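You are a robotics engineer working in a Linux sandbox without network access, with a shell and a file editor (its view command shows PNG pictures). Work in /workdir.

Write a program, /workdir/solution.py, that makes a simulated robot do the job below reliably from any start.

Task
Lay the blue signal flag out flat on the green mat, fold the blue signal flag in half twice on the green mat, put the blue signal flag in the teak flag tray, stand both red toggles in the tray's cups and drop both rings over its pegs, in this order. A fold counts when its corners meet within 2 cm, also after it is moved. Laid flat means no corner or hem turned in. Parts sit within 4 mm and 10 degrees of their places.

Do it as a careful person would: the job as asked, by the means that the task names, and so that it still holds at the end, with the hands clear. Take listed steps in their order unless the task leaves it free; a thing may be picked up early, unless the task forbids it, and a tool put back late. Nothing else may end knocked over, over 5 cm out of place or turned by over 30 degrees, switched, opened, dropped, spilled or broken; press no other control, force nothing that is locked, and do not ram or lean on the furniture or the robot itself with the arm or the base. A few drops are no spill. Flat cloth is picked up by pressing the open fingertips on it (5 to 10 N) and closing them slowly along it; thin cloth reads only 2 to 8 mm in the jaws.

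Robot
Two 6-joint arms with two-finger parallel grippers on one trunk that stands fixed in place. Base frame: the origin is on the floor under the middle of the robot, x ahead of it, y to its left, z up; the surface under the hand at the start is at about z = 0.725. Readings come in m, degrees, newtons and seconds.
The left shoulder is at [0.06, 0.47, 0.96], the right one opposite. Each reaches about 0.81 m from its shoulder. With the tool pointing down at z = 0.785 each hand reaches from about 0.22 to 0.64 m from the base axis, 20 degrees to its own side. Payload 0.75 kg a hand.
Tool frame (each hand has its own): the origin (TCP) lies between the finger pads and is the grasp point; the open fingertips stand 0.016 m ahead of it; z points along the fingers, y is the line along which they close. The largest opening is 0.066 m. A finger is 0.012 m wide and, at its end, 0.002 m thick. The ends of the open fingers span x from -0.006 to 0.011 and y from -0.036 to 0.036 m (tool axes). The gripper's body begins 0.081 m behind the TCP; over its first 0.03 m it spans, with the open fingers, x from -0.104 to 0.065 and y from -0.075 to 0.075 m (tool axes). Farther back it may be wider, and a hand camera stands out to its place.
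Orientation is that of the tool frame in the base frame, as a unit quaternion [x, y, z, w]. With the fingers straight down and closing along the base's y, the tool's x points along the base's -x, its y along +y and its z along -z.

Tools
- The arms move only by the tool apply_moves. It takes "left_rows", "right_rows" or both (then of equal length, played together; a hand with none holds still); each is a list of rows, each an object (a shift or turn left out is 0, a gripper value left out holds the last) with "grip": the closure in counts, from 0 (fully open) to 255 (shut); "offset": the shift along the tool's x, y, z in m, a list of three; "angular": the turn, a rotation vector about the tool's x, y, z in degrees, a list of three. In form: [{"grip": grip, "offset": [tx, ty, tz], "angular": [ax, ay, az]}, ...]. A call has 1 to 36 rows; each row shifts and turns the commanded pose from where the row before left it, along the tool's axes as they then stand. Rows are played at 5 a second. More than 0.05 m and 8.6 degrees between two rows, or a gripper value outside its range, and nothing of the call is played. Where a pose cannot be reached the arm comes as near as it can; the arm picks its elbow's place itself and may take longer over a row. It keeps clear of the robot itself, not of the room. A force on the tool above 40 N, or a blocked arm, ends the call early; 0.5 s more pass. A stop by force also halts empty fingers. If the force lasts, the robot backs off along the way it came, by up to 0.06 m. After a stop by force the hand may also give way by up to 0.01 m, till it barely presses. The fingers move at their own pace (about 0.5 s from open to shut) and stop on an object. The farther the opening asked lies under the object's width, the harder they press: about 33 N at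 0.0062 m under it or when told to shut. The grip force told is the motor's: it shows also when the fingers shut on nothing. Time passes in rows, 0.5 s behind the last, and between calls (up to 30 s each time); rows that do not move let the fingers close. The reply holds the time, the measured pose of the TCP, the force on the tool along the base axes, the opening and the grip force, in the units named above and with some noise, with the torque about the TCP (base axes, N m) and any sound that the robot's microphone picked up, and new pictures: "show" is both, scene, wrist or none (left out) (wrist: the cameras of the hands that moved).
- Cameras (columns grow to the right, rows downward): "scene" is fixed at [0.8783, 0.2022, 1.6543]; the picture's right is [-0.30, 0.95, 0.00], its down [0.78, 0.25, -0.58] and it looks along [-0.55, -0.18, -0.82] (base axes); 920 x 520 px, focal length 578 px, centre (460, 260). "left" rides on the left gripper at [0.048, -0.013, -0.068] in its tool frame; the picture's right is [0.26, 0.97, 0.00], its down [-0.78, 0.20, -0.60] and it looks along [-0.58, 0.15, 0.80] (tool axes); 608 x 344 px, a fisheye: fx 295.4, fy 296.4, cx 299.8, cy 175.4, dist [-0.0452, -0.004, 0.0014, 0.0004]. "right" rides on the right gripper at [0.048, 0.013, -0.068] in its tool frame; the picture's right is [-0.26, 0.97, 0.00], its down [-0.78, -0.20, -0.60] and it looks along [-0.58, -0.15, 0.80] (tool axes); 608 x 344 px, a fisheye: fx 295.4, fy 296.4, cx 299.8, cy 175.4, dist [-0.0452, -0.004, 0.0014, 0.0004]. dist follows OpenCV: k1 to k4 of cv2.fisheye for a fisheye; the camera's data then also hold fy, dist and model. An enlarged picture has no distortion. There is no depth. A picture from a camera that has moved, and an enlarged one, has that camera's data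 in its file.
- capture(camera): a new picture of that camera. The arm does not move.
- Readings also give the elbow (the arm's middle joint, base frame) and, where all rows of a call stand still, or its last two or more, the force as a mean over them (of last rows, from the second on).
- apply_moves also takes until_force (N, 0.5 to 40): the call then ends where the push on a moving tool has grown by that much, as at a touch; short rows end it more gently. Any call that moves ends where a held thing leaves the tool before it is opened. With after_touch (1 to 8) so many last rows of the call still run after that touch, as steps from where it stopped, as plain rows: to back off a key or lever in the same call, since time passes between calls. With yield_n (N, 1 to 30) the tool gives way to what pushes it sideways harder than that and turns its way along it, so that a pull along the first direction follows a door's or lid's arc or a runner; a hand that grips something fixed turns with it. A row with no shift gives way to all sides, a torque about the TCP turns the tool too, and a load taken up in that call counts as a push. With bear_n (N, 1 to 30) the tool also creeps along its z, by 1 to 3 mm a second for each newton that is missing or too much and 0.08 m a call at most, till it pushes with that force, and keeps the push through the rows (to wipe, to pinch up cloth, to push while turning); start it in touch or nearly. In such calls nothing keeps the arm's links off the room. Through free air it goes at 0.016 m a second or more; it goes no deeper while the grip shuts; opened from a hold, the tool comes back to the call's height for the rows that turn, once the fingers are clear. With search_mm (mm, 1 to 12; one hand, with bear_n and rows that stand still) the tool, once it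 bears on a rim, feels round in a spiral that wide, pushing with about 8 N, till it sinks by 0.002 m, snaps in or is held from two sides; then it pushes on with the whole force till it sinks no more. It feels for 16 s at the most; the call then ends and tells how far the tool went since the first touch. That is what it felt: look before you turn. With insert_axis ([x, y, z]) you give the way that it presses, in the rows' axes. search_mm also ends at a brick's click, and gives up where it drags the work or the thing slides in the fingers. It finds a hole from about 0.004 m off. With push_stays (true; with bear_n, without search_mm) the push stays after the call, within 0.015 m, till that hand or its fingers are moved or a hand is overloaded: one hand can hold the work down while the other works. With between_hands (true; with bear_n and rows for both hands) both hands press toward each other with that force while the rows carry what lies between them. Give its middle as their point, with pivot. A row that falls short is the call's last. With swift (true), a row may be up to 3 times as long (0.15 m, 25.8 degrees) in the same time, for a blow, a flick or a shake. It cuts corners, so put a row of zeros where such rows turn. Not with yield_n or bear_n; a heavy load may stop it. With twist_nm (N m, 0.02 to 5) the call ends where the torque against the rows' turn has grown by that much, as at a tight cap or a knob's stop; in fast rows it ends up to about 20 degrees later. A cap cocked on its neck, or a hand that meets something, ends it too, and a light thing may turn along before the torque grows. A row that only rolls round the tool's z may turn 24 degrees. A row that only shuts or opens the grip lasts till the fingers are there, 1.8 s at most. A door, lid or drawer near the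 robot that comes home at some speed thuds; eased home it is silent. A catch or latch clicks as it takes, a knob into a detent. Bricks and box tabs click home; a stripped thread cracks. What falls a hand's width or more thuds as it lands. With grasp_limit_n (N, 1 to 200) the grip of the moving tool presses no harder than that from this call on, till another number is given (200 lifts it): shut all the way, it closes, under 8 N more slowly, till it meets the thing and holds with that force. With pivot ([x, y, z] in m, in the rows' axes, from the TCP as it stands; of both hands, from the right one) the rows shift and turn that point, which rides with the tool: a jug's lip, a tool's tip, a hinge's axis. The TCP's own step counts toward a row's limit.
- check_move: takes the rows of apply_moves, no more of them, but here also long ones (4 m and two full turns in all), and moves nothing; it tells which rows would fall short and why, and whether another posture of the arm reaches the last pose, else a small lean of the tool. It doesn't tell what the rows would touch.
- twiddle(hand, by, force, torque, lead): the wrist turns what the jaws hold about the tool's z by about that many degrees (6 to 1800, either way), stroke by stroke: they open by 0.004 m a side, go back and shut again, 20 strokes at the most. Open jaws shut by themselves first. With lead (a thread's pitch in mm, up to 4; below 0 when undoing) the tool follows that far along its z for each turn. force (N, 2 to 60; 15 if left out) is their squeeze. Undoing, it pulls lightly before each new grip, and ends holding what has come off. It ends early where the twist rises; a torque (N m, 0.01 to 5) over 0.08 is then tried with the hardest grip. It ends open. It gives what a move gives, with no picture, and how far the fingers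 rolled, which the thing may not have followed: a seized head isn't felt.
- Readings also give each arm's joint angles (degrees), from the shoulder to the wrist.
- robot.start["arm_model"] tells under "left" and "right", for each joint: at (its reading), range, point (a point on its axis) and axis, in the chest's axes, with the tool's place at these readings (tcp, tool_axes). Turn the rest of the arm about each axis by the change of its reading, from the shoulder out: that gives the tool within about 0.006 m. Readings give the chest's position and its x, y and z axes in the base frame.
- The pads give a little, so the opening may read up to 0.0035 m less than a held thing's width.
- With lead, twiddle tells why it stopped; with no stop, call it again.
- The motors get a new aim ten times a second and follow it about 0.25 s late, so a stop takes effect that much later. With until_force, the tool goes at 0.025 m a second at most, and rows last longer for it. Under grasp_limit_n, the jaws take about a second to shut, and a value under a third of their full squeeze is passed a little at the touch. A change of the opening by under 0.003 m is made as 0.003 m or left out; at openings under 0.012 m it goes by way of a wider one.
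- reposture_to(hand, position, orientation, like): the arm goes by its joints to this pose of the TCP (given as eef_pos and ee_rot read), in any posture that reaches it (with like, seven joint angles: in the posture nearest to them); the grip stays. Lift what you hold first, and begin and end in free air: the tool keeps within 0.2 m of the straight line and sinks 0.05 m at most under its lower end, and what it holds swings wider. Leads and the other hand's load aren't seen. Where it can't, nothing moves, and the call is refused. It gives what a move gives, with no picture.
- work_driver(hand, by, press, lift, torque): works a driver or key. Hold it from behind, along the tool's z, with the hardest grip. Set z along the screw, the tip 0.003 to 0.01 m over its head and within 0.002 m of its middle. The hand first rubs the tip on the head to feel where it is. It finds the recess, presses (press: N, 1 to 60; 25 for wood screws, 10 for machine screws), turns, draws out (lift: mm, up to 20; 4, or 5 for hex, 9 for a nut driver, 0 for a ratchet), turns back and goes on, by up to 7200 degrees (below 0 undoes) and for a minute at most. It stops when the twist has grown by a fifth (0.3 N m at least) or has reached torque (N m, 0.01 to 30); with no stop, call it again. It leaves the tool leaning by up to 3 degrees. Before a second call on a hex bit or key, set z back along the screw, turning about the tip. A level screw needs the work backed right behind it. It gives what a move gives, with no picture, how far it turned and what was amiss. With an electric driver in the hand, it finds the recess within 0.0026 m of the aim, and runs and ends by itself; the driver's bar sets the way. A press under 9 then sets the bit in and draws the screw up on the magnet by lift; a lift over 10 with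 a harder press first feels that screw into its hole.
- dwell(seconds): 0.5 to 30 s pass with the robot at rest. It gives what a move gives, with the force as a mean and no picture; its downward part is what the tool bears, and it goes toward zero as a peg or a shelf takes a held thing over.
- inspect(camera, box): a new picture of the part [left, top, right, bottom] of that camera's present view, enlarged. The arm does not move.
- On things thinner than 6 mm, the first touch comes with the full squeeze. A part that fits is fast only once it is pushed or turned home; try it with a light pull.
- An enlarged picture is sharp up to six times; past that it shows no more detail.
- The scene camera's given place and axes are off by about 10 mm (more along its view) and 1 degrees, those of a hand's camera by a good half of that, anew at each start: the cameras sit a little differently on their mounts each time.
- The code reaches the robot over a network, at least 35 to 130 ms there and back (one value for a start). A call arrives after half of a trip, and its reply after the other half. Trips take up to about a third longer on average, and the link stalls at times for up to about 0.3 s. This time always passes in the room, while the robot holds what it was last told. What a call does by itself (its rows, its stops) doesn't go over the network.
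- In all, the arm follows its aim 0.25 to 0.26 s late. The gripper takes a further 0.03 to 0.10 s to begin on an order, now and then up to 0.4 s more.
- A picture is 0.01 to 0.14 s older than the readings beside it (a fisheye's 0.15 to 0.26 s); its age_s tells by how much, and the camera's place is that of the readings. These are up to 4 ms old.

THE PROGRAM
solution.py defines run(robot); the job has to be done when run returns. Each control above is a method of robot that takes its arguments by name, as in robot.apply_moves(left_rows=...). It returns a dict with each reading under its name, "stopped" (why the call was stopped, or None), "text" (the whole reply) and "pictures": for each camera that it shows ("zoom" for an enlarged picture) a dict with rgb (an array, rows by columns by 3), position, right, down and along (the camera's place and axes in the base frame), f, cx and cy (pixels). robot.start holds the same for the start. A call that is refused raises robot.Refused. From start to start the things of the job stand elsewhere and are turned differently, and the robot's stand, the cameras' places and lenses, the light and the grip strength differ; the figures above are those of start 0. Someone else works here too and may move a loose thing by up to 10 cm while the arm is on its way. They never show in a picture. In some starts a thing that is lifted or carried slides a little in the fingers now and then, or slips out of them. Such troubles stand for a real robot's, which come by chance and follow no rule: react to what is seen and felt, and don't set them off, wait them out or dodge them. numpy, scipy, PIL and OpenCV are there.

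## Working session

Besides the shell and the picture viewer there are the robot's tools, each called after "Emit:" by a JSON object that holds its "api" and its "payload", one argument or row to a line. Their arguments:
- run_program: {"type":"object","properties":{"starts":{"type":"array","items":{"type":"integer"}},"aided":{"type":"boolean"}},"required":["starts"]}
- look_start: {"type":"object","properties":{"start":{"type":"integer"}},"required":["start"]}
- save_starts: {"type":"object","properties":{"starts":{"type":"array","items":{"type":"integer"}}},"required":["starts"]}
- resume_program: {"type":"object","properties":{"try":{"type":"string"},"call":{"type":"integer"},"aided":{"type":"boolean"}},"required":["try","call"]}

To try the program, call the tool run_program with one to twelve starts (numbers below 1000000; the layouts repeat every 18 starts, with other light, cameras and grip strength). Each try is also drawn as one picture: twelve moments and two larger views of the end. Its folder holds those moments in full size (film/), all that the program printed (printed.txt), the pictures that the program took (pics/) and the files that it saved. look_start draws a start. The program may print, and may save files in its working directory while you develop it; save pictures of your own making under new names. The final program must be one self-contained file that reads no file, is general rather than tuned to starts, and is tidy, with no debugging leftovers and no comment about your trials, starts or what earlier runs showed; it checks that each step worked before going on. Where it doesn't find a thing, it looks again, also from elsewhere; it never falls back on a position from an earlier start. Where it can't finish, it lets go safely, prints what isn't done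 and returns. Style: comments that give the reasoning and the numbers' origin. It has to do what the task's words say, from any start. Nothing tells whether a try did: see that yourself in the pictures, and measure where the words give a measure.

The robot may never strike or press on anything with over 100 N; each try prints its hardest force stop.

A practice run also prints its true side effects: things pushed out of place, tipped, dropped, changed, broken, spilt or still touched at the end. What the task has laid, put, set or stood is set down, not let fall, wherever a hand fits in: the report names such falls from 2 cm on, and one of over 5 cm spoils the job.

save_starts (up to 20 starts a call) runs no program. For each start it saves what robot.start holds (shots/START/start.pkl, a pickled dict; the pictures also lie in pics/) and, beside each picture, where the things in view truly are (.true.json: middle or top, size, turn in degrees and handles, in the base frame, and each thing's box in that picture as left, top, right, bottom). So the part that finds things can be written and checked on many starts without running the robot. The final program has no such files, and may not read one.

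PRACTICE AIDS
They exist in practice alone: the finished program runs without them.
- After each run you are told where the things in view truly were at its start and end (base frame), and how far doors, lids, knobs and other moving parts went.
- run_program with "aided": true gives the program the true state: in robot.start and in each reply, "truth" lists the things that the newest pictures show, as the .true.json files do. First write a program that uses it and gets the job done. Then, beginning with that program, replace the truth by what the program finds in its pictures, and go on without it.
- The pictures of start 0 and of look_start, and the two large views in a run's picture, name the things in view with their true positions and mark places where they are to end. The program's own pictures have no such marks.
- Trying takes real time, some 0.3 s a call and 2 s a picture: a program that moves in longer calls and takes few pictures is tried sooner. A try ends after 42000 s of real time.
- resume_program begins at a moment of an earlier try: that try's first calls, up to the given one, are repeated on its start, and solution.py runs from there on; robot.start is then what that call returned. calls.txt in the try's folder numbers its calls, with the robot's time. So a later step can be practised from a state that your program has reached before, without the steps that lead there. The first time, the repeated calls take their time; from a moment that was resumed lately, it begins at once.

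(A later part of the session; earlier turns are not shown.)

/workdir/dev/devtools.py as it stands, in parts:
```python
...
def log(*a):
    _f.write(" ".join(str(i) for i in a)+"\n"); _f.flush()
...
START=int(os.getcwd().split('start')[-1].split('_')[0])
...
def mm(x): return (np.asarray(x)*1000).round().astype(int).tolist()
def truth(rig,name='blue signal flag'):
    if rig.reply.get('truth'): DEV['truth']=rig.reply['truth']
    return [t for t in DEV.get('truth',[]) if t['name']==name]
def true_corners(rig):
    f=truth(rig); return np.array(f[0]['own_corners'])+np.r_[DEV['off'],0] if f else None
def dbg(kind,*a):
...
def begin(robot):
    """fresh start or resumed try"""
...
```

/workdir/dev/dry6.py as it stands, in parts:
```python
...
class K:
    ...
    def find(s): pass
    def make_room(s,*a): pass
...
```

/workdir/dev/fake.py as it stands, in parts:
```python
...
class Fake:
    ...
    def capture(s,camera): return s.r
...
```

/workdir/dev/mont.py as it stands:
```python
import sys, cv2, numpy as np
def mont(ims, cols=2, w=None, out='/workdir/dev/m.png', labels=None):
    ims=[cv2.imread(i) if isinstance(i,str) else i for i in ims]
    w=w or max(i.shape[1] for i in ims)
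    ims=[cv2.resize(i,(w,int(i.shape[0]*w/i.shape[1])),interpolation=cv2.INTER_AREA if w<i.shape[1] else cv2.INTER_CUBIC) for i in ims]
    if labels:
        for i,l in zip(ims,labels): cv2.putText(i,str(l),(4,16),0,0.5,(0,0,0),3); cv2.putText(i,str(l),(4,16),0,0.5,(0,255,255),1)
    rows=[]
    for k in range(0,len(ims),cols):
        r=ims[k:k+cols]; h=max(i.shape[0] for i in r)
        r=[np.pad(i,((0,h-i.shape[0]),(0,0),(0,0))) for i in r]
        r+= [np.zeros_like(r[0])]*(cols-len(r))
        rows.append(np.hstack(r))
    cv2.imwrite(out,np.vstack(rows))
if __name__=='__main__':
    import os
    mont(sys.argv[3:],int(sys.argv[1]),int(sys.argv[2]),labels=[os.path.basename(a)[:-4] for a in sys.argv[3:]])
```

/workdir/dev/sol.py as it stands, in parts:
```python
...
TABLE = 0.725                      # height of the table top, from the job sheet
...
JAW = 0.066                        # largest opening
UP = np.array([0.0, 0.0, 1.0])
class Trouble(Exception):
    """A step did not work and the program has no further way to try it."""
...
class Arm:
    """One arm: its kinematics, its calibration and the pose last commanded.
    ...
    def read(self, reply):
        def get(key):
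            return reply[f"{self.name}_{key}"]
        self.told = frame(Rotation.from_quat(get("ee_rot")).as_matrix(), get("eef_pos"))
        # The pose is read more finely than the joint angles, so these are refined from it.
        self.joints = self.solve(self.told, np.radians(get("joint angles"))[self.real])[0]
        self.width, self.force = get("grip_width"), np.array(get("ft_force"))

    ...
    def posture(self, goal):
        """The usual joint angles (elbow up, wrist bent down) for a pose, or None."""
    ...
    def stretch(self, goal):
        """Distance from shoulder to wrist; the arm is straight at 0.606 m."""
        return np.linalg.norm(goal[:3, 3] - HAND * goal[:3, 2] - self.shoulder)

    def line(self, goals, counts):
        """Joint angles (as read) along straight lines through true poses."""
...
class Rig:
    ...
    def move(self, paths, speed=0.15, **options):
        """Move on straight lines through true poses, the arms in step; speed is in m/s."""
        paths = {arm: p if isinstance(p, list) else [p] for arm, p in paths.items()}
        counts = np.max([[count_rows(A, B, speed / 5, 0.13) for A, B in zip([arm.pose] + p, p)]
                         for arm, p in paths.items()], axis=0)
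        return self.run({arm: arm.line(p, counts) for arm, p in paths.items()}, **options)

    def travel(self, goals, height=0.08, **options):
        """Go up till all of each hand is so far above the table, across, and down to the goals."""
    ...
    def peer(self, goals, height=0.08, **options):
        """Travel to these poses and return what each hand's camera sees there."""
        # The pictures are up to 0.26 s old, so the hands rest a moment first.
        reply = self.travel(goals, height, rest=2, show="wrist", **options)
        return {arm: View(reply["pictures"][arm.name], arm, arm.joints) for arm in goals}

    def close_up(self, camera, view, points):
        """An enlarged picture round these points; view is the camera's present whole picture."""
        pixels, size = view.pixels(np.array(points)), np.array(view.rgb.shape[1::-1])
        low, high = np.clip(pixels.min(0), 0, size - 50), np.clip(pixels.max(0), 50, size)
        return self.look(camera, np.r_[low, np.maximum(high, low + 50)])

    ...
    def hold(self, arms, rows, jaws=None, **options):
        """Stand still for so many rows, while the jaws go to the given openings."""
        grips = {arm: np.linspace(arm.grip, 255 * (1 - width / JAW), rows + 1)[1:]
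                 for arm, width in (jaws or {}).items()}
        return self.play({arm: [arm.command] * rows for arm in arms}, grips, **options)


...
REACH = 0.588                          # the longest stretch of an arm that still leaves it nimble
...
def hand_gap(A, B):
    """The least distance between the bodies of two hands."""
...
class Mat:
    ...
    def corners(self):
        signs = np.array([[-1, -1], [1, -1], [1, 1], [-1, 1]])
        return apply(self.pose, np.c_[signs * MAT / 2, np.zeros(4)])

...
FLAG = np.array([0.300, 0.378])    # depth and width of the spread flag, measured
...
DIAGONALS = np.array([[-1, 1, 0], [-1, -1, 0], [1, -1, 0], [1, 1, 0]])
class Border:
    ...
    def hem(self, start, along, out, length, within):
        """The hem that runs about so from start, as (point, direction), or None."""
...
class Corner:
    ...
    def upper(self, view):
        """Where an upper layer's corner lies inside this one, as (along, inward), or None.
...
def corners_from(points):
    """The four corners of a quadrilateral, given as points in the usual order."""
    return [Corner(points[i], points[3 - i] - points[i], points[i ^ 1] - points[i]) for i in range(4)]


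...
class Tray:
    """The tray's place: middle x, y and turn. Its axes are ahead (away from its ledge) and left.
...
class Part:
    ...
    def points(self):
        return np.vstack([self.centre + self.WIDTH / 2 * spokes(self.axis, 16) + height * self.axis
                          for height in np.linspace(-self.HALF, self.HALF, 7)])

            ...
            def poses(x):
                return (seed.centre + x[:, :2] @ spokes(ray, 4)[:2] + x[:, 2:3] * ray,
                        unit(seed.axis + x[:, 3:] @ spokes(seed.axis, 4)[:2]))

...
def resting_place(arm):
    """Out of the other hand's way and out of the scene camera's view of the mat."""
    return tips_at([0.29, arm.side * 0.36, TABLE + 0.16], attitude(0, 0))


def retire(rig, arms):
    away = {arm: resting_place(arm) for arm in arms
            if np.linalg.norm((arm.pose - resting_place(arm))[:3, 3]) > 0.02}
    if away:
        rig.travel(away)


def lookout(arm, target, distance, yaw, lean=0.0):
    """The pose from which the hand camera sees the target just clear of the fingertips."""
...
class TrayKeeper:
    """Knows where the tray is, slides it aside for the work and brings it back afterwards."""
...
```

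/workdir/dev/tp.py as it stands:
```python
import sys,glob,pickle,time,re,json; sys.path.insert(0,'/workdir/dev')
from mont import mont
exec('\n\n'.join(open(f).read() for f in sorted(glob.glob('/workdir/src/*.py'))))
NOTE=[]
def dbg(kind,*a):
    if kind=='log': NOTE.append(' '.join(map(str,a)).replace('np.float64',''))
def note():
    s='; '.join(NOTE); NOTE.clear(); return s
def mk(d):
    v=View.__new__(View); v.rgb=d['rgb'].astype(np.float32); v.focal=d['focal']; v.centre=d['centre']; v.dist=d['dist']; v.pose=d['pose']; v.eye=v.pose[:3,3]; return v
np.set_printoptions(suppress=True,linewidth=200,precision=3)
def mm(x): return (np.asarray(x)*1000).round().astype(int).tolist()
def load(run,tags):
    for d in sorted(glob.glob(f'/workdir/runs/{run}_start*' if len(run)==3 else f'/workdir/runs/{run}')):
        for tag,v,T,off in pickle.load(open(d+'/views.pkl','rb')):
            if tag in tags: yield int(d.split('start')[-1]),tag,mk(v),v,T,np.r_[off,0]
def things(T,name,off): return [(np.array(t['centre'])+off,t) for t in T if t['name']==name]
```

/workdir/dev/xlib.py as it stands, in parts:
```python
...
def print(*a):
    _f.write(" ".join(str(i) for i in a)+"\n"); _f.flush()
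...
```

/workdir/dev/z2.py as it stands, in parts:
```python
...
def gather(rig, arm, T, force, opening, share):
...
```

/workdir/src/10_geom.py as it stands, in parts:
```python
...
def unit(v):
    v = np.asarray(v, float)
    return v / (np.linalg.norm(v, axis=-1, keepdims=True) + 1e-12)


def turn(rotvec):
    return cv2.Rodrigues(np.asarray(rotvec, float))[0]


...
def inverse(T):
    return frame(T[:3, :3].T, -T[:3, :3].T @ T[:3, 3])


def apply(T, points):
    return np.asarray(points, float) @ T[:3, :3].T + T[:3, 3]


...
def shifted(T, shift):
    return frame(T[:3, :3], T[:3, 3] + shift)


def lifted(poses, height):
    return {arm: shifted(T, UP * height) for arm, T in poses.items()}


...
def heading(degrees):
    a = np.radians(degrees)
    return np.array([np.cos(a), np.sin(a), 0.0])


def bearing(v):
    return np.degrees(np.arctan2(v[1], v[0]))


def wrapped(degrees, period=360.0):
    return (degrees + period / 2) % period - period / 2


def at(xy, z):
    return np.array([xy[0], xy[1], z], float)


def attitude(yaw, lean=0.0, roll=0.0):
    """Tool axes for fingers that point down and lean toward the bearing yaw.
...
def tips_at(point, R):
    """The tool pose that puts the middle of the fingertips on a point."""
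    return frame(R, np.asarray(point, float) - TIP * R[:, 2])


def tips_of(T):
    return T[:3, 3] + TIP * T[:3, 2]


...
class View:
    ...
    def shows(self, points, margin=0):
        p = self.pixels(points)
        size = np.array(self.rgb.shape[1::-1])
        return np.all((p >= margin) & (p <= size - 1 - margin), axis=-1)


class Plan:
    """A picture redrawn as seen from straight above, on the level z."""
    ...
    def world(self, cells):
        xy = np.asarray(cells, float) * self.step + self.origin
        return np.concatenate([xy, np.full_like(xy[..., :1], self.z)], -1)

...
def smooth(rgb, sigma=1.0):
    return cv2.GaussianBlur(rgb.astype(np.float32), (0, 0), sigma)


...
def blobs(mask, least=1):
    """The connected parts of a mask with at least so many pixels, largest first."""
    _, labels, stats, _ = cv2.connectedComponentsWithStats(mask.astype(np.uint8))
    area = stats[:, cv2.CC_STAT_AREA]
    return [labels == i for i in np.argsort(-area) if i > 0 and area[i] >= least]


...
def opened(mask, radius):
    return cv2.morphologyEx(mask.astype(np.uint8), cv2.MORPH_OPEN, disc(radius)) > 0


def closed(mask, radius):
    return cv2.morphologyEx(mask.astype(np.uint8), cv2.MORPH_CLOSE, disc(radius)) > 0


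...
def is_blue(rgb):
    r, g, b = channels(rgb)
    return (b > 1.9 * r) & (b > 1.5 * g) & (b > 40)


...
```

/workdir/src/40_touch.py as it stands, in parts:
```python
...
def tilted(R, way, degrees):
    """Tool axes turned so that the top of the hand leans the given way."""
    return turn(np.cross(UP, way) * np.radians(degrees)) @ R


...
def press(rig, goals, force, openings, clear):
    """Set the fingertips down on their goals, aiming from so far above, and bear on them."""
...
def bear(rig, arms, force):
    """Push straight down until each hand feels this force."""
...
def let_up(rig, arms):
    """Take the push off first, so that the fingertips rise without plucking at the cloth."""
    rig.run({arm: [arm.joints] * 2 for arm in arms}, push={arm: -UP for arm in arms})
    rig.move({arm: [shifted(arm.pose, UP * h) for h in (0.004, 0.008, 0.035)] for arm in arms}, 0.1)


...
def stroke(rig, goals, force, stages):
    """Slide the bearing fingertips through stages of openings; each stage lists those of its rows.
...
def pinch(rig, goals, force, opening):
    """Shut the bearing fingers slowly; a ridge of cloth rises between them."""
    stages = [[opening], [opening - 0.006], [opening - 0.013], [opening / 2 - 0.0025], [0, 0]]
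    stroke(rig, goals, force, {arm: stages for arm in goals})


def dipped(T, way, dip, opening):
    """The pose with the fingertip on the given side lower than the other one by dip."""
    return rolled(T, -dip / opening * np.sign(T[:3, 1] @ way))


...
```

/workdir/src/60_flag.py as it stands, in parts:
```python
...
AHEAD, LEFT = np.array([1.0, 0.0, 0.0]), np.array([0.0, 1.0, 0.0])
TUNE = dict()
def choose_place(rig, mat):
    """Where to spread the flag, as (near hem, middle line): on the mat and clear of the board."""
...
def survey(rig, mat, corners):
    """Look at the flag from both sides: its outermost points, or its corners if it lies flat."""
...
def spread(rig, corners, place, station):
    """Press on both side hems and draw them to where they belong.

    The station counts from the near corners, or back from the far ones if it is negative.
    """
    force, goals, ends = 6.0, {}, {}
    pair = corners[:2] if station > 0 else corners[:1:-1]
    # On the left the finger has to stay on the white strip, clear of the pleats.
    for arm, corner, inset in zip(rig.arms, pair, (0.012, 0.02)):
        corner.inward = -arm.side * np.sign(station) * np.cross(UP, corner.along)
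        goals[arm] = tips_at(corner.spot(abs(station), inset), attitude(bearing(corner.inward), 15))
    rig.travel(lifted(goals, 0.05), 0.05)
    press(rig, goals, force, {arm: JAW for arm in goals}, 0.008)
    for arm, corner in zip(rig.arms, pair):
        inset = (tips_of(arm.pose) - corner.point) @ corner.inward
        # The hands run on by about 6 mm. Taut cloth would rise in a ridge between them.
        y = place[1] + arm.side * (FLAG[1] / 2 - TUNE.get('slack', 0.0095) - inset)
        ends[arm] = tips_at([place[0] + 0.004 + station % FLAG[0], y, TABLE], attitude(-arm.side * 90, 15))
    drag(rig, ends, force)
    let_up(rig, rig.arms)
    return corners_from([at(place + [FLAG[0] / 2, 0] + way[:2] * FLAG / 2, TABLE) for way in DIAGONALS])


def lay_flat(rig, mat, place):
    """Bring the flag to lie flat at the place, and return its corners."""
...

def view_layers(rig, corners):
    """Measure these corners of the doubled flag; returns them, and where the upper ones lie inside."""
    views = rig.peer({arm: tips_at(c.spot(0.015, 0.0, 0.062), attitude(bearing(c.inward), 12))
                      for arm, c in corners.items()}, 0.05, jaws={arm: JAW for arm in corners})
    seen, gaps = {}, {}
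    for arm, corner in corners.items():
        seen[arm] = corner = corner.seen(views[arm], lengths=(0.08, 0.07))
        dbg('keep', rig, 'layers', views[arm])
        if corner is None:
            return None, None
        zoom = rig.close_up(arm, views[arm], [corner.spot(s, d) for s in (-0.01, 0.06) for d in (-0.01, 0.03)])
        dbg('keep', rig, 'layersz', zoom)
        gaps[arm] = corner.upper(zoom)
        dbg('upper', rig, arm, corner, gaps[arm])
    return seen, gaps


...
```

View /workdir/dev/m.png

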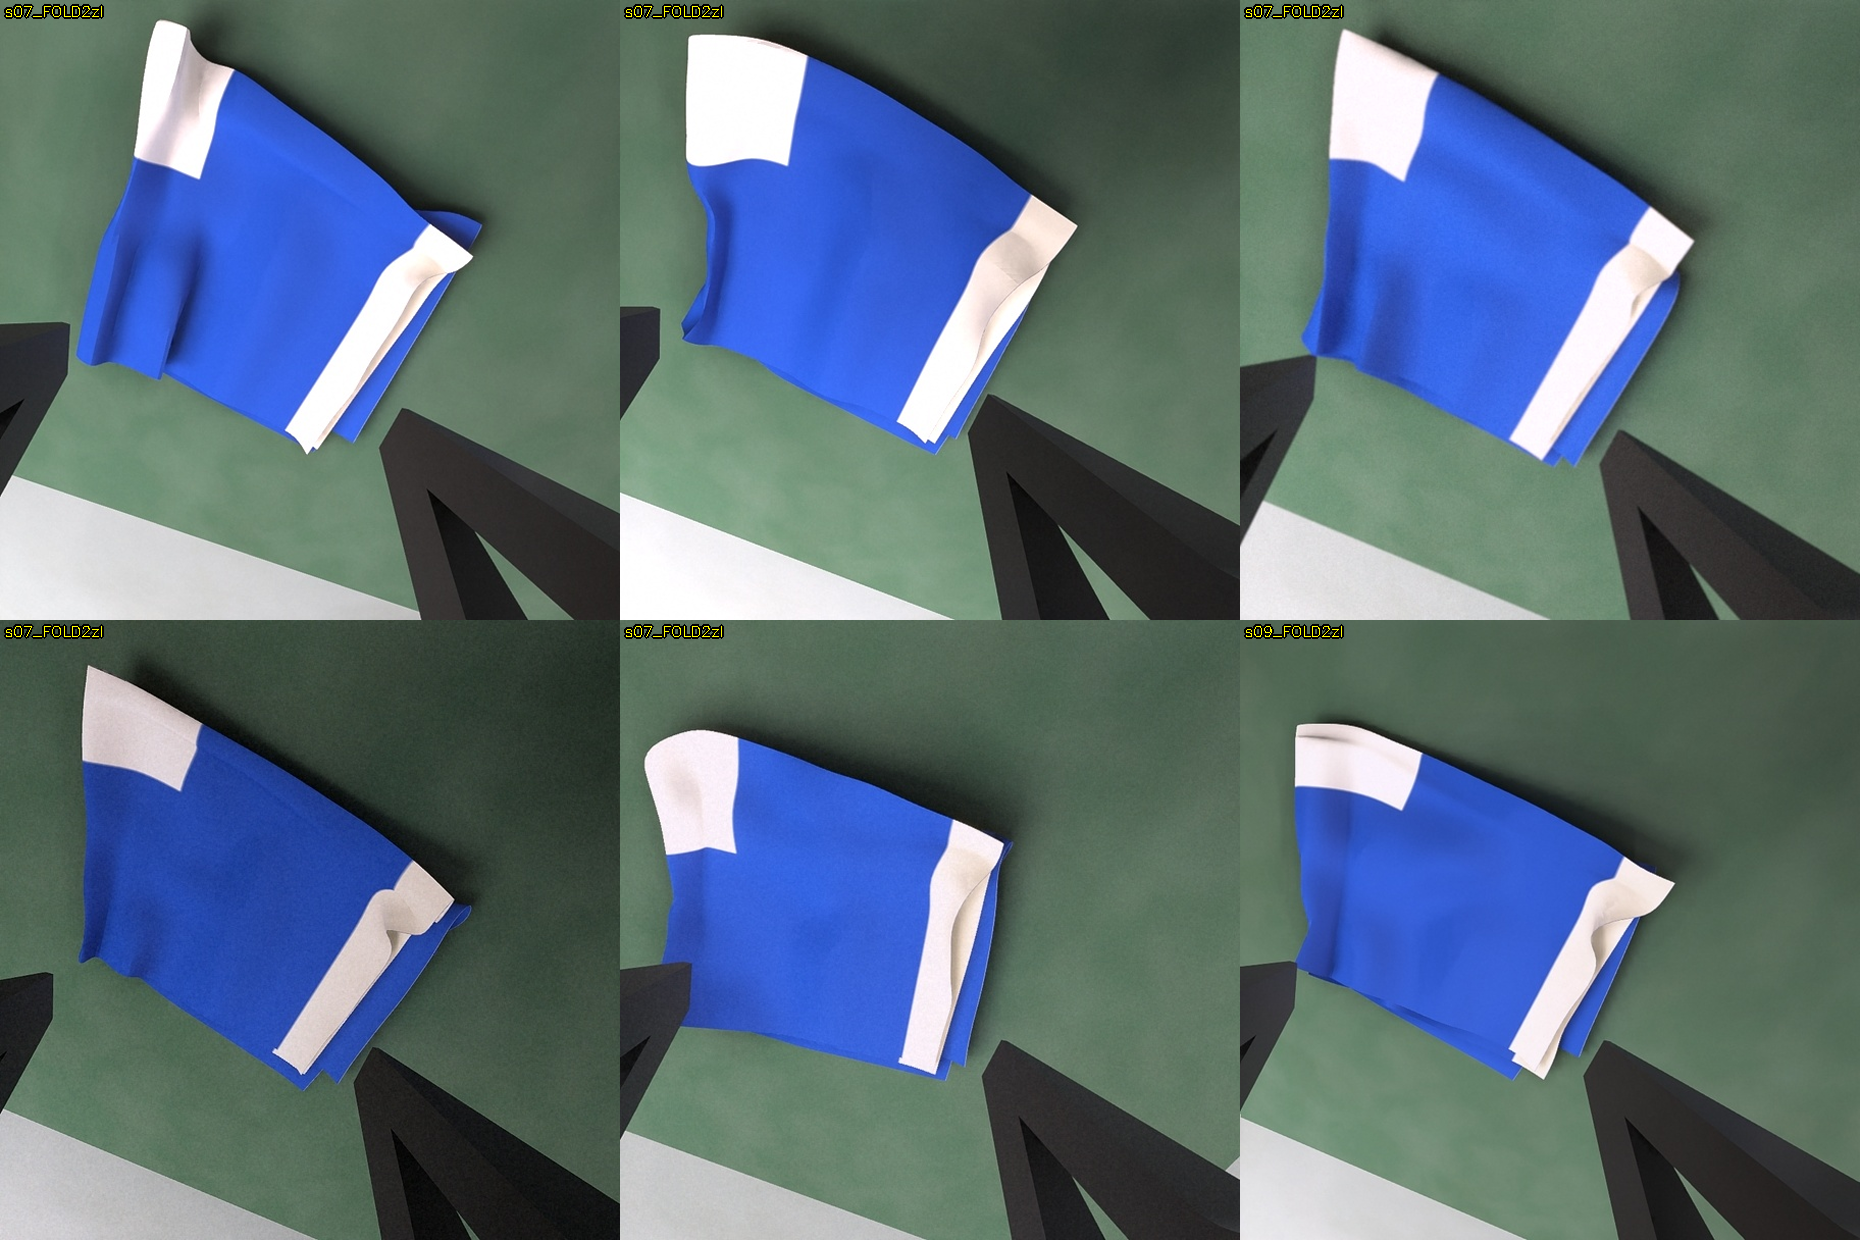

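```bash
cd /workdir; grep -h "STOP" runs/0[23]*/log.txt | sed 's/.*STOP [0-9.]* //' | sort | uniq -c | sort -rn | head; grep -l "STOP" runs/03*/log.txt | while read f; do echo "== $f"; grep -B2 -A3 "STOP" $f | grep -v stroke | cut -c1-170 | head -8; done | head -120
```

```text
      2 stopped in row 6 (left hand): the force on the tool passed its limit a
      2 stopped in row 4 (right hand): the force on the tool passed its limit 
      2 stopped in row 3 (right hand): the held thing left the tool; the comma
      1 stopped in row 3 (left hand): the held thing left the tool; the comman
      1 stopped in row 2 (right hand): the held thing left the tool; the comma
      1 stopped in row 15 (right hand): the force on the tool passed its limit
      1 stopped in row 1 (right hand): the held thing left the tool; the comma
      1 stopped in row 1 (left hand): the held thing left the tool; the comman
      1 stopped in row 1 (left hand): the force on the tool passed its limit a
== runs/031_start228/log.txt
   V arch [-15, 32, 1, 2]
   q [ 54.  27. 128.  90.  17. -32.]
   STOP 113.3 stopped in row 4 (right hand): the force on the tool passed its limit 
   A 2in      t113 r [246.9 -94.5  17.1] w65.6 F [1.8 1.8 1. ] stopped in row 4 (right hand): the force on the tool passed  [3, -15, 2]
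   T shut w0.0 1:[-22, -20, 0] 2:[-21, -22, -1]
   T up w0.0 1:[-23, -45, 41] 2:[-22, -47, 40]
== runs/032_start221/log.txt
PINCH l w2.1 aim [-3, 6, 1] d [126, 112] r w2.1 aim [-2, -2, 1] d [117, 109]
   STOP 50.7 stopped in row 3 (left hand): the held thing left the tool; the comman
S hang     t51 l[414,166,45]w0.0 r[423,-189,43]w1.9 C [[295,158,0],[308,-216,11],[527,-220,8],[539,154,13]] d03 244 d12 219 MAX 444 open 0.8 top 0.777 stopped in row 3 (l
   plat [62, 63] 
P fling   t52 L short/in/z [-241, 48] [0, 12] R [-88, -29] [9, 15] at [308, 144] [336, -226] 0.66 0.755
== runs/033_start216/log.txt
PINCH l w1.8 aim [1, 2, 0] d [129, 112] r w1.8 aim [0, -2, 0] d [125, 119]
   STOP 62.5 stopped in row 3 (right hand): the held thing left the tool; the comma
   plat [89, 92] 
P free    t68 L short/in/z [-71, 20] [0, 19] R [-254, 19] [16, 0] at [352, 209] [300, -161] 0.6 0.762
P FOLD1   t68 L short/in/z [-71, 20] [0, 19] R [-254, 19] [16, 0] at [352, 209] [300, -161] 0.6 0.762
== runs/033_start218/log.txt
   STOP 82.8 stopped in row 1 (right hand): the held thing left the tool; the comma
   STOP 87.5 stopped in row 2 (right hand): the held thing left the tool; the comma
Q pinched t90 MAX 320 at [475,39] [[8,154,2],[13,-150,0],[-4,-162,0],[-16,158,14]] open 0.45 top 0.749 w2.0 w0.0 
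== runs/033_start222/log.txt
   STOP 103.5 stopped in row 1 (left hand): the force on the tool passed its limit a
Q pinched t105 MAX 351 at [457,-39] [[6,178,3],[-8,-173,0],[-7,-173,0],[8,169,15]] open 0.4 top 0.744 w0.0 w1.5 
== runs/033_start224/log.txt
   STOP 87.1 stopped in row 1 (left hand): the held thing left the tool; the comman
== runs/034_start223/log.txt
Q half    t109 MAX 248 at [423,46] [[-10,122,18],[25,-122,0],[12,-118,1],[-29,118,13]] open 0.3 top 0.825 w1.6 w1.8 
Q hang    t115 MAX 83 at [556,125] [[-38,-2,49],[22,15,50],[44,2,55],[-28,-15,46]] open 0.07 top 0.939 w1.6 w1.8 
   STOP 116.0 stopped in row 4 (right hand): the force on the tool passed its limit 
Q laid    t119 MAX 29 at [450,108] [[-8,14,0],[8,4,0],[7,-9,10],[-6,-8,0]] open 0.22 top 0.748 w1.6 w1.8 
   plat [43, 42]
Q FOLD2   t128 MAX 28 at [450,107] [[-7,14,0],[8,3,1],[5,-9,10],[-6,-8,0]] open 0.22 top 0.749 w16.0 w65.8 
== runs/037_start221/log.txt
PINCH l w1.9 aim [-1, 5, 0] d [128, 112] r w1.9 aim [0, 0, 1] d [120, 110]
   STOP 49.8 stopped in row 3 (right hand): the held thing left the tool; the comma
   plat [93, 93] 
P free    t56 L short/in/z [-96, -1] [0, 12] R [-240, 14] [19, 0] at [327, 220] [295, -147] 0.65 0.758
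P FOLD1   t56 L short/in/z [-96, -1] [0, 12] R [-240, 14] [19, 0] at [327, 220] [295, -147] 0.65 0.758
== runs/037_start228/log.txt
   gap 365 plat 69
   STOP 134.6 stopped in row 6 (left hand): the force on the tool passed its limit a
Q SQ1in   t135 MAX 17 at [332,176] [[9,2,0],[-4,5,0],[-8,1,0],[4,-8,0]] open 0.21 top 0.762 w64.2 w66.0 
   vee [-18, 15]
Q SQ1     t138 MAX 17 at [332,176] [[9,2,0],[-4,5,0],[-8,1,0],[4,-8,0]] open 0.21 top 0.762 w64.4 w66.0 
== runs/037_start232/log.txt
   gap 335 plat 52
   STOP 133.1 stopped in row 6 (left hand): the force on the tool passed its limit a
Q SQ1in   t134 MAX 18 at [311,149] [[0,-3,0],[4,6,0],[-1,6,0],[-4,-10,0]] open 0.21 top 0.758 w64.3 w65.9 
   vee [-14, 18]
Q SQ1     t137 MAX 18 at [311,149] [[0,-3,0],[4,6,0],[-1,6,0],[-4,-10,0]] open 0.21 top 0.758 w64.3 w65.9 
== runs/038_start223/log.txt
   A slid     t11 r [ 491.1 -496.5   10.3] w5.8 F [-2.7  0.7 -5.3] 
   V tray t15 [441, -385] 19.8 err [-6, -1] -0.2
   STOP 20.2 stopped in row 15 (right hand): the force on the tool passed its limit
   V outer [-5, -2] [-1, 33] [33, -66] [30, 140]
   V exact [-29, -5] None None None
S flat=False t20 C [[278,190,0],[268,-63,11],[568,-55,0],[573,138,2]] d03 300 d12 300 MAX 380 open 0.62 top 0.756 stopped in row 15 (right hand): the force on the t
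```

```bash
cd /workdir; python3 - <<'EOF'
p='/workdir/src/10_geom.py'; s=open(p).read()
s=s.replace("""def at(xy, z):""","""def first_good(values, good):
    \"\"\"The first of the values that is good, or else the last.\"\"\"
    return next((v for v in values if good(v)), values[-1])


def at(xy, z):""")
open(p,'w').write(s)
p='/workdir/src/40_touch.py'; s=open(p).read()
s=s.replace("""def dipped(T,""","""def gather(rig, arm, goal, force, opening):
    \"\"\"Shut the bearing fingers while the right one stays put; so both layers rise in the ridge.\"\"\"
    start, way = tips_of(arm.pose), unit(goal[:3, 1] * [1, 1, 0]) * -np.sign(goal[1, 1])
    stroke(rig, {arm: goal}, force, {arm: [[opening]]})
    for width in (opening - 0.007, opening - 0.016, opening - 0.03, 0.016, 0.0):
        tips = at(start + way * (opening - max(width, 0.003)) / 2, tips_of(arm.pose)[2])
        if rig.move({arm: tips_at(tips, goal[:3, :3])}, 0.02, push={arm: force * (0.15 * way - UP)},
                    jaws={arm: width})["stopped"]:
            arm.push = np.zeros(3)
            bear(rig, [arm], force)
        stroke(rig, {arm: goal}, force, {arm: [[width]]})


def has_cloth(arms):
    \"\"\"Empty jaws read no opening at all, a ridge of this cloth 1.5 mm and more.\"\"\"
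    return all(arm.width > 0.0006 for arm in arms)


def dipped(T,""")
open(p,'w').write(s)
p='/workdir/src/60_flag.py'; s=open(p).read()
s=s[:s.index("def view_layers")].rstrip()+"\n"
s=s.replace("TUNE.get('slack', 0.0095)","0.0095")
open(p,'w').write(s)
EOF
cat > src/65_fold.py <<'EOF'
# ---------------------------------------------------------------- folding the flag

# Both folds are made alike: the middle line is pinched up, the two halves hang down
# side by side, and a quick swing lays them down trailing behind the hand. So the
# corners meet by symmetry, and no fingertip has to part one thin layer from another.

FOLD_LINE = 0.33       # where the first fold is laid down: the hands stay clear of the platform


def swing(rig, rows):
    """Play one pose a row, fast enough for the hanging cloth to trail as it lands."""
    rig.run({arm: arm.line(poses, [1] * len(poses)) for arm, poses in rows.items()}, swift=True, free=False)


def release(rig, poses):
    """Lower the fold to these poses, open a little and draw the fingers off it along their length."""
    rig.move(poses, 0.06)
    rig.hold(list(poses), 2, jaws={arm: 0.015 for arm in poses})
    rig.move({arm: shifted(T, -0.045 * T[:3, 2]) for arm, T in poses.items()}, 0.08)


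def first_fold(rig, corners, place):
    """Double the flat flag, far hem on near hem. Tells whether the hands kept their hold."""
    arms, opening, force, goals = rig.arms, 0.044, 9.0, {}
    # The second fold turns the right side over, which pushes its upper layer 15 mm
    # forward; so the pinch there is made farther on.
    for arm, near, far, bias in zip(arms, corners, corners[::-1], TUNE['bias']):
        along = unit(far.point - near.point)
        inward = -arm.side * np.cross(UP, along)
        goals[arm] = tips_at((near.point + far.point) / 2 + 0.016 * inward + bias * along,
                             attitude(bearing(inward), 5))
    rig.travel(lifted(goals, 0.04), 0.05, jaws={arm: opening for arm in arms})
    press(rig, goals, force, {arm: opening for arm in arms}, 0.006)
    dbg('aim', rig, goals)
    pinch(rig, goals, force, opening)
    dbg('pinched', rig)
    taken = {arm: arm.pose for arm in arms}
    span = min(np.linalg.norm(tips_of(taken[rig.left]) - tips_of(taken[rig.right])) + 0.003, FLAG[1] - 0.034)
    hang = (FLAG[0] - opening) / 2
    start = FOLD_LINE + 0.13 + hang

    def hands(x, height, tilt):
        return {arm: tips_at([x, place[1] + arm.side * span / 2, TABLE + height],
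                             tilted(attitude(-arm.side * 90, 5), -AHEAD, tilt)) for arm in arms}

    def by_arm(steps):
        return {arm: [step[arm] for step in steps] for arm in arms}

    rig.run({arm: [arm.joints] for arm in arms}, push={arm: -UP for arm in arms})
    if has_cloth(arms):
        x = np.mean([tips_of(T)[0] for T in taken.values()])
        rig.move(by_arm([lifted(taken, 0.03), hands(x, hang + 0.03, 0), hands(start, hang + 0.03, 25)]), 0.12, rest=3)
    if not has_cloth(arms):
        release(rig, lifted(taken, 0.012))
        return False
    swing(rig, by_arm([hands(start - way / 1000, height / 1000, tilt) for way, height, tilt in TUNE['swing1']]))
    release(rig, hands(FOLD_LINE, 0.006, -22))
    return True


def view_layers(rig, corners):
    """The doubled flag's two open corners from close by, and where the upper ones lie inside them."""
    views = rig.peer({arm: tips_at(c.spot(0.015, 0.0, 0.062), attitude(bearing(c.inward), 12))
                      for arm, c in corners.items()}, 0.05, jaws={arm: JAW for arm in corners})
    seen, gaps = {}, {}
    for arm, corner in corners.items():
        seen[arm] = corner = corner.seen(views[arm], lengths=(0.08, 0.07))
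        dbg('keep', rig, 'layers', views[arm])
        if corner is None:
            return None, None
        zoom = rig.close_up(arm, views[arm], [corner.spot(s, d) for s in (-0.01, 0.06) for d in (-0.01, 0.03)])
        dbg('keep', rig, 'layersz', zoom)
        gaps[arm] = corner.upper(zoom)
        dbg('upper', rig, arm, corner, gaps[arm])
    return seen, gaps


def second_fold(rig, mat, left, right):
    """Double the flag again, given the points of its open corners. Returns where the fold lies, or None."""
    arm, other = (rig.right, rig.left) if mat.place[1] < 0.02 else (rig.left, rig.right)
    opening, force, yaw = 0.065, 10.0, bearing(left - right) - 90
    # The half that lands below comes out longer and a little askew, which the pinch makes up for.
    spot = (left + right) / 2 - 0.06 * heading(yaw) + TUNE['ybias'] * LEFT
    yaw += TUNE['delta']
    lean = first_good(range(0, 30, 2), lambda lean: all(
        arm.stretch(tips_at(spot + [0, -way, 0.05], attitude(yaw, lean))) < REACH - 0.005 for way in (0, 0.03)))
    aim = goal = tips_at(spot, attitude(yaw, lean))
    rig.travel({other: resting_place(other), arm: shifted(goal, UP * 0.05)}, 0.07, jaws={arm: opening})
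    for attempt in range(3):
        press(rig, {arm: aim}, force, {arm: opening}, 0.012)
        # A miss across the flag counts twice at its corners.
        miss = (tips_of(arm.pose) - spot) * [1, 1, 0]
        dbg('aim2', rig, arm, goal)
        if abs(miss[1]) < 0.002 or attempt == 2:
            break
        aim = shifted(aim, -0.6 * miss)
        let_up(rig, [arm])
    gather(rig, arm, goal, force, opening)
    taken, end = arm.pose, mat.place[1] - 0.105 if arm is rig.left else -0.14

    def hand(xy, height, yaw, tilt, lean=0.0):
        def pose(give):
            return tips_at(at(xy, TABLE + height), tilted(attitude(yaw, lean), -LEFT, tilt - arm.side * give))
        return pose(first_good(range(0, 50, 2), lambda give: arm.stretch(pose(give)) < REACH - 0.01))

    x = min(mat.place[0] - 0.02, 0.40)
    rows = [hand([x, end + 0.275 - way / 1000], height / 1000, 0, tilt) for way, height, tilt in TUNE['swing2']]
    rig.run({arm: [arm.joints]}, push={arm: -UP})
    if has_cloth([arm]):
        rig.move({arm: [hand(tips_of(taken), height, yaw, 0, share * lean)
                        for height, share in ((0.02, 1), (0.09, 1), (0.15, 0.5), (0.2, 0))]}, 0.08, rest=2)
        dbg('shape', rig, 'hang')
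    if has_cloth([arm]):
        rig.move({arm: [shifted(rows[0], UP * 0.01), rows[0]]}, 0.09, rest=4)
    if not has_cloth([arm]):
        release(rig, {arm: shifted(arm.pose, UP * 0.01)})
        return None
    swing(rig, {arm: rows[1:]})
    release(rig, {arm: hand([x, end], 0.008, 0, -22)})
    dbg('shape', rig, 'FOLD2')
    return np.array([x - 0.01, end + 0.07, TABLE])


def fold_flag(rig, mat, keeper):
    """Lay the flag flat and fold it twice; returns where the folded flag lies."""
    retire(rig, rig.arms)
    place = choose_place(rig, mat)
    for _ in range(4):
        keeper.find()
        keeper.make_room(0.32, place[1] - FLAG[1] / 2 - 0.012)
        if first_fold(rig, lay_flat(rig, mat, place), place):
            break
    else:
        raise Trouble("the flag slips from the fingers")
    dbg('pairs', rig, 'FOLD1')
    # The roll of the fold takes up some cloth, so the open hems lie 117 mm beyond the fingers.
    outline = corners_from([at([FOLD_LINE + 0.049, place[1]] + way[:2] * [0.068, FLAG[1] / 2], TABLE)
                            for way in DIAGONALS])
    for _ in range(6):
        ends, gaps = view_layers(rig, {rig.left: outline[3], rig.right: outline[2]})
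        if ends and abs(np.linalg.norm(ends[rig.left].point - ends[rig.right].point) - FLAG[1]) < 0.012:
            middle = second_fold(rig, mat, *(ends[arm].point for arm in rig.arms))
            if middle is not None:
                return middle
        # A ruck is drawn out as it was from the flat flag; both layers go with the fingertips.
        rucked, _ = survey(rig, mat, outline)
        if rucked:
            spread(rig, rucked, [FOLD_LINE - 0.019, place[1]], 0.08)
    raise Trouble("the second fold does not come about")


# ---------------------------------------------------------------- putting the flag into the tray

def folded_flag(rig, middle):
    """The points that the folded flag covers, as the right hand sees them about here."""
    arm = rig.right
    for turned in (0, 50):
        view = rig.peer({arm: lookout(arm, middle, 0.28, turned, -5), rig.left: resting_place(rig.left)},
                        jaws={arm: JAW})[arm]
        dbg('keep', rig, 'bundle', view)
        plan = Plan(view, middle, 0.24, TABLE + 0.012, 0.002)
        parts = blobs(closed(opened(is_blue(smooth(plan.rgb)), 1) & view.shows(plan.points), 3), 1500)
        if parts:
            return plan.points[parts[0]]
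    raise Trouble("the folded flag is not to be found")


def scoop(rig, edge, yaw):
    """Take all layers at the second fold: one fingertip holds them down, the other slides under."""
    arm, opening, force, across = rig.right, 0.056, 6.0, heading(yaw + 90)
    spot = edge + across * (opening / 2 - 0.012)
    lean = first_good(range(0, 40, 2), lambda lean: arm.stretch(
        tips_at(spot + UP * 0.05 + across * opening / 2, attitude(yaw, lean))) < REACH - 0.005)
    goal = dipped(tips_at(spot, attitude(yaw, lean)), -across, 0.0007, opening)
    rig.travel({arm: shifted(goal, UP * 0.06)}, 0.07, jaws={arm: opening})
    press(rig, {arm: goal}, force, {arm: opening}, 0.025)
    stroke(rig, {arm: goal}, force, {arm: [[opening]]})
    rig.move({arm: tips_at(tips_of(arm.pose) + across * (opening - 0.005) / 2, goal[:3, :3])}, 0.016,
             push={arm: -force * UP}, jaws={arm: 0}, rest=2)
    rig.run({arm: [arm.joints]}, push={arm: -UP})
    dbg('shape', rig, 'scooped')
    return has_cloth([arm])


def stow_flag(rig, keeper, middle):
    """Draw the folded flag by its fold over the tray's left wall, till all of it lies inside."""
    arm = rig.right
    for _ in range(5):
        tray = keeper.find()
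        cloth = folded_flag(rig, middle)
        middle = at(cloth.mean(0), TABLE)
        inside = np.abs(apply(inverse(tray.pose), cloth) - Tray.INSIDE)[:, :2] < Tray.HALF_INSIDE + 0.003
        (x, y), size, angle = cv2.minAreaRect(cloth[:, :2].astype(np.float32))
        yaw = wrapped(angle, 90)
        dbg('log', 'bundle', mm([x, y]), mm(size), round(yaw), 'inside', inside.all(1).mean().round(3))
        dbg('shape', rig, 'seen')
        if inside.all(1).mean() > 0.99:
            return
        own = (cloth - [x, y, 0]) @ turn(UP * np.radians(yaw))
        edge = at([x, y], TABLE) + heading(yaw + 90) * own[np.abs(own[:, 0]) < 0.015, 1].min()
        if np.all(np.abs(apply(inverse(tray.pose), edge) - Tray.INSIDE)[:2] < Tray.HALF_INSIDE):
            edge[2] += Tray.FLOOR
        if scoop(rig, edge, yaw):
            # Left of the tray's middle, height, and how far the hand leans the way it goes.
            steps = [(0.16, 0.07, 20), (0.06, 0.055, 20), (-0.07, 0.035, 5), (-0.07, 0.016, 0)]
            now = apply(inverse(tray.pose), tips_of(arm.pose))[1]
            path = [tips_at(tray.world([Tray.INSIDE[0], min(left, now), height]),
                            tilted(attitude(tray.yaw), -tray.pose[:3, 1], tilt)) for left, height, tilt in steps]
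            rig.move({arm: [shifted(arm.pose, UP * 0.03)] + path}, 0.1)
            dbg('shape', rig, 'in')
            middle = at(tips_of(arm.pose), TABLE) + 0.08 * tray.pose[:3, 1]
        rig.hold([arm], 2, jaws={arm: 0.024})
    raise Trouble("the flag does not go into the tray")
EOF
cat >> dev/devtools.py <<'EOF'
def fresh(rig):
    if not rig.reply.get('truth'):
        r=rig.robot.capture(camera='scene')
        if r.get('truth'): DEV['truth']=r['truth']
    return true_corners(rig)
def aim(rig,goals): log('   aim',*[f"{a.name[0]}{((tips_of(a.pose)-tips_of(T))*1000).round(1)}" for a,T in goals.items()])
def pinched(rig):
    C=fresh(rig)
    if C is not None: log('PINCH',*[f"{a.name[0]} w{a.width*1000:.1f} d {mm([tips_of(a.pose)[0]-C[i,0], C[3-i,0]-tips_of(a.pose)[0]])}" for i,a in enumerate(rig.arms)])
def aim2(rig,arm,T):
    C=true_corners(rig); log('   aim2',arm.name[0],((tips_of(arm.pose)-tips_of(T))*1000).round(1),round(wrapped(bearing(arm.pose[:3,1])-bearing(T[:3,1])),1),*([] if C is None else ['vs truth y',mm(tips_of(arm.pose)[1]-C[:,1].mean()),'yaw',round(wrapped(bearing(arm.pose[:3,1])-bearing(C[0]+C[3]-C[1]-C[2])),1)]))
def pairs(rig, tag):
    C=fresh(rig)
    if C is None: return
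    f = truth(rig)[0]
    log(f"P {tag:7s} t{rig.reply['t']:.0f} L short/in/z", mm([C[0,0]-C[3,0], C[0,1]-C[3,1]]), mm(C[[0,3],2]-TABLE), 'R', mm([C[1,0]-C[2,0], C[2,1]-C[1,1]]), mm(C[[1,2],2]-TABLE), 'at', mm(C[0,:2]), mm(C[1,:2]), f['lies_open'], f['top_z'])
def shape(rig, tag):
    C=fresh(rig)
    if C is None: return
    f = truth(rig)[0]; D = np.linalg.norm(C[:, None] - C, axis=2) * 1000; H=np.linalg.norm((C[:, None] - C)[...,:2], axis=2) * 1000; m = C.mean(0) * [1, 1, 0] + TABLE * UP
    log(f"Q {tag:7s} t{rig.reply['t']:.0f} MAX {D.max():.0f} H {H.max():.0f} at {mm(m[:2])} {mm(C - m)} top {f['top_z']}".replace(', ', ','), *[f"w{a.width*1000:.1f}" for a in rig.arms], (rig.reply['stopped'] or '')[:60])
ORDER=[216,217,218,219,220,221,222,223,224,228,230,232]
EOF
cat > dev/f1.py <<'EOF'
S1={'old':[(87,123,22),(170,65,18),(203,42,14),(221,25,10),(228,14,6)],'fast':[(115,112,22),(196,52,16),(222,25,9),(228,14,6)]}
S2={'fast':[(0,185,30),(115,130,20),(205,58,4),(240,22,-8)],'faster':[(0,185,30),(130,122,20),(225,48,2),(250,20,-10)]}
@guarded
def run(robot):
    rig,mat=begin(robot); keeper=TrayKeeper(rig); k=ORDER.index(START)
    a=['old','fast'][k%2]; b=['faster','faster','fast'][k%3]; log('mode',a,b)
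    TUNE.update(bias=(0.003,0.007),swing1=S1[a],swing2=S2[b],ybias=-0.0035,delta=-1.5)
    middle=fold_flag(rig,mat,keeper)
    stow_flag(rig,keeper,middle); log('STOWED',rig.reply['t'])
EOF
python3 dev/build.py dev/f1.py; python3 dev/lint.py; cat dev/dry6.py dev/fake.py; grep -n -B12 "STOP 20.2" runs/038_start223/log.txt | cut -c1-150; sed -n 12,30p runs/038_start223/calls.txt | cut -c1-200
```

```text
import sys,os; st=int(sys.argv[1]); d=f'/tmp/fake_start{st}'; os.makedirs(d,exist_ok=True); os.chdir(d); sys.path[:0]=['/workdir','/workdir/dev']
import solution as S, numpy as np
from fake import Fake
f=Fake(st); f.S=S; f.arms={h:S.Arm(h,f.start) for h in('left','right')}
for a in f.arms.values(): a.felt=0
f.start['stopped']=f.r['stopped']=None
S.STIFFNESS=S.STIFFNESS*1e4; S.STICTION=S.STICTION*1e-3; S.bear=lambda *a:None
y=float(sys.argv[2]); C=[np.array([[0.45,y+0.189,0.725],[0.45,y-0.189,0.725],[0.442,y-0.189,0.725],[0.442,y+0.189,0.725]])]
S.true_corners=lambda rig:C[0]
S.lay_flat=lambda *a:S.corners_from([S.at([0.42+w[0]*0.15,y+w[1]*0.189],0.725) for w in S.DIAGONALS])
class K:
    def __init__(s,r): s.tray=S.Tray([0.4,-0.43,0.2])
    def find(s): pass
    def make_room(s,*a): pass
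S.TrayKeeper=K; f1=S.fold1; f2=S.fold2
def fold1(*a):
    try: f1(*a)
    except S.Trouble: pass
S.fold1=fold1
def fold2(*a):
    c=f2(*a)
    C[0]=np.array([[0.46,(c[1] if c is not None else y-0.13)+0.16,0.725]]*4)
    return c
S.fold2=fold2
S.Arm.width=property(lambda s:0.002,lambda s,v:None)
S.run(f); print(open('log.txt').read())
"""A kinematic stand-in for syntax/reach checks: replays pictures, moves perfectly."""
import pickle,sys,os,numpy as np,json
from scipy.spatial.transform import Rotation as Rot
class Fake:
    class Refused(Exception): pass
    def __init__(s,start):
        s.start=pickle.load(open(f'/workdir/shots/{start}/start.pkl','rb')); s.start['truth']=json.load(open(f'/workdir/shots/{start}/pics/000_scene.true.json'))['things']; s.r=dict(s.start)
    def apply_moves(s,**k):
        r=dict(s.r)
        for h in('left','right'):
            p=np.array(r[h+'_eef_pos']);R=Rot.from_quat(r[h+'_ee_rot']);rows=k.get(h+'_rows',[]); assert len(rows)<=36
            for w in rows:
                assert np.linalg.norm(w['offset'])<=0.05*(3 if k.get('swift') else 1) and np.linalg.norm(w['angular'])<=8.6*(3 if k.get('swift') else 1) and 0<=w.get('grip',0)<=255,w
                p=p+R.apply(w['offset']);R=R*Rot.from_rotvec(w['angular'],degrees=True); r['t']+=0.2/len([x for x in k if x.endswith('rows')])
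                a=s.arms[h]; q,ok=a.solve(s.S.frame(R.as_matrix(),p),np.radians(r[h+'_joint angles'])[a.real]); 
                if not ok: print('unreachable',h,p)
                J=np.zeros(7);J[a.real]=np.degrees(q);r[h+'_joint angles']=J
                if 'grip' in w: r[h+'_grip_width']=0.066*(1-w['grip']/255)
            r[h+'_eef_pos']=p;r[h+'_ee_rot']=R.as_quat(); r[h+'_ft_force']=[0,0,s.arms[h].felt]
        r['t']+=0.5; s.r=r; return r
    def capture(s,camera): return s.r
    def inspect(s,camera,box): return {'pictures':{'zoom':s.start['pictures'][camera]}}
if __name__=='__main__':
    st=int(sys.argv[1]); d=f'/tmp/fake_start{st}'; os.makedirs(d,exist_ok=True); os.chdir(d); sys.path.insert(0,'/workdir')
    import solution as S
    f=Fake(st%18); f.S=S; f.arms={h:S.Arm(h,f.start) for h in('left','right')}
    for a in f.arms.values(): a.felt=0
    S.STIFFNESS=S.STIFFNESS*1e4; S.STICTION=S.STICTION*1e-3; S.bear=lambda *a:None
    def cal(rig):
        for a in rig.arms: a.fingers=None
        return S.Mat(*f.start['truth'][1]['top'][:2],0)
    S.FAKE=True; S.calibrate=cal; S.load_cal=lambda rig,*a,**k: cal(rig); S.run(f); print('t',f.r['t'])
1-mode o2=0.065 back=0.058 f2=10.0 ybias=0 delta=0
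2-   V tray t4 [441, -218] 20.1 err [-5, 0] 0.1
3-   A wall     t8 r [ 492.8 -327.7    7.9] w5.6 F [2.2 0.7 4.5] 
4-   A slid     t11 r [ 491.1 -496.5   10.3] w5.8 F [-2.7  0.7 -5.3] 
5-   V tray t15 [441, -385] 19.8 err [-6, -1] -0.2
6:   STOP 20.2 stopped in row 15 (right hand): the force on the tool passed its limit
12 16.5 s apply_moves
13 16.6 s capture
14 20.2 s apply_moves
15 21.9 s apply_moves
16 22.6 s apply_moves
17 23.6 s apply_moves
18 24.4 s apply_moves
19 25.6 s apply_moves
20 26.7 s apply_moves
21 27.9 s apply_moves
22 29.1 s apply_moves
23 32.2 s apply_moves
24 33.1 s apply_moves
25 34.5 s apply_moves
26 36.5 s apply_moves
27 38.4 s apply_moves
28 39.1 s apply_moves
29 40.1 s apply_moves
30 41.1 s apply_moves
```

```bash
cd /workdir; cat > /tmp/c.py <<'EOF'
exec(open('/workdir/dev/tp.py').read())
s0=pickle.load(open('/workdir/shots/223/start.pkl','rb'))
R=Arm('right',s0); L=Arm('left',s0)
def goals(corners):
    hems = {L: (corners[0], corners[3]), R: (corners[1], corners[2])}
    return {arm: lookout(arm, (a.spot(0.02, 0.05) + b.spot(0, 0.05)) / 2, 0.28, -arm.side * 100) for arm, (a, b) in hems.items()}
C=np.array([[278,190,725],[268,-63,725],[568,-55,725],[573,138,725]])/1000
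for dy in (-0.15,-0.1,-0.05,0,0.05):
  for inw in (0,0.024):
    g=goals(corners_from(C+[0,dy,0]-np.outer([1,0,0,1],[0,inw,0]))); print(dy,inw,mm(hand_gap(g[L],g[R])),mm(g[L][:3,3]),mm(g[R][:3,3]),np.degrees(R.posture(g[R])).round())
EOF
python3 /tmp/c.py
```

```text
-0.15 0 14 [402, 25, 913] [416, -197, 922] [ 37.  21.  87.  -0.  71. -63.]
-0.15 0.024 5 [396, 10, 910] [416, -197, 922] [ 37.  21.  87.  -0.  71. -63.]
-0.1 0 0 [413, 59, 920] [416, -147, 922] [ 42.  27.  78.  -0.  75. -58.]
-0.1 0.024 0 [407, 43, 917] [416, -147, 922] [ 42.  27.  78.  -0.  75. -58.]
-0.05 0 0 [420, 101, 922] [416, -97, 922] [ 46.  35.  65.  -0.  80. -54.]
-0.05 0.024 0 [420, 77, 922] [416, -97, 922] [ 46.  35.  65.  -0.  80. -54.]
0 0 0 [420, 151, 922] [409, -55, 920] [ 50.  39.  58.   0.  80. -50.]
0 0.024 0 [420, 127, 922] [409, -55, 920] [ 50.  39.  58.   0.  80. -50.]
0.05 0 16 [420, 201, 922] [398, -22, 913] [ 53.  39.  60.   0.  72. -47.]
0.05 0.024 0 [420, 177, 922] [398, -22, 913] [ 53.  39.  60.   0.  72. -47.]
```

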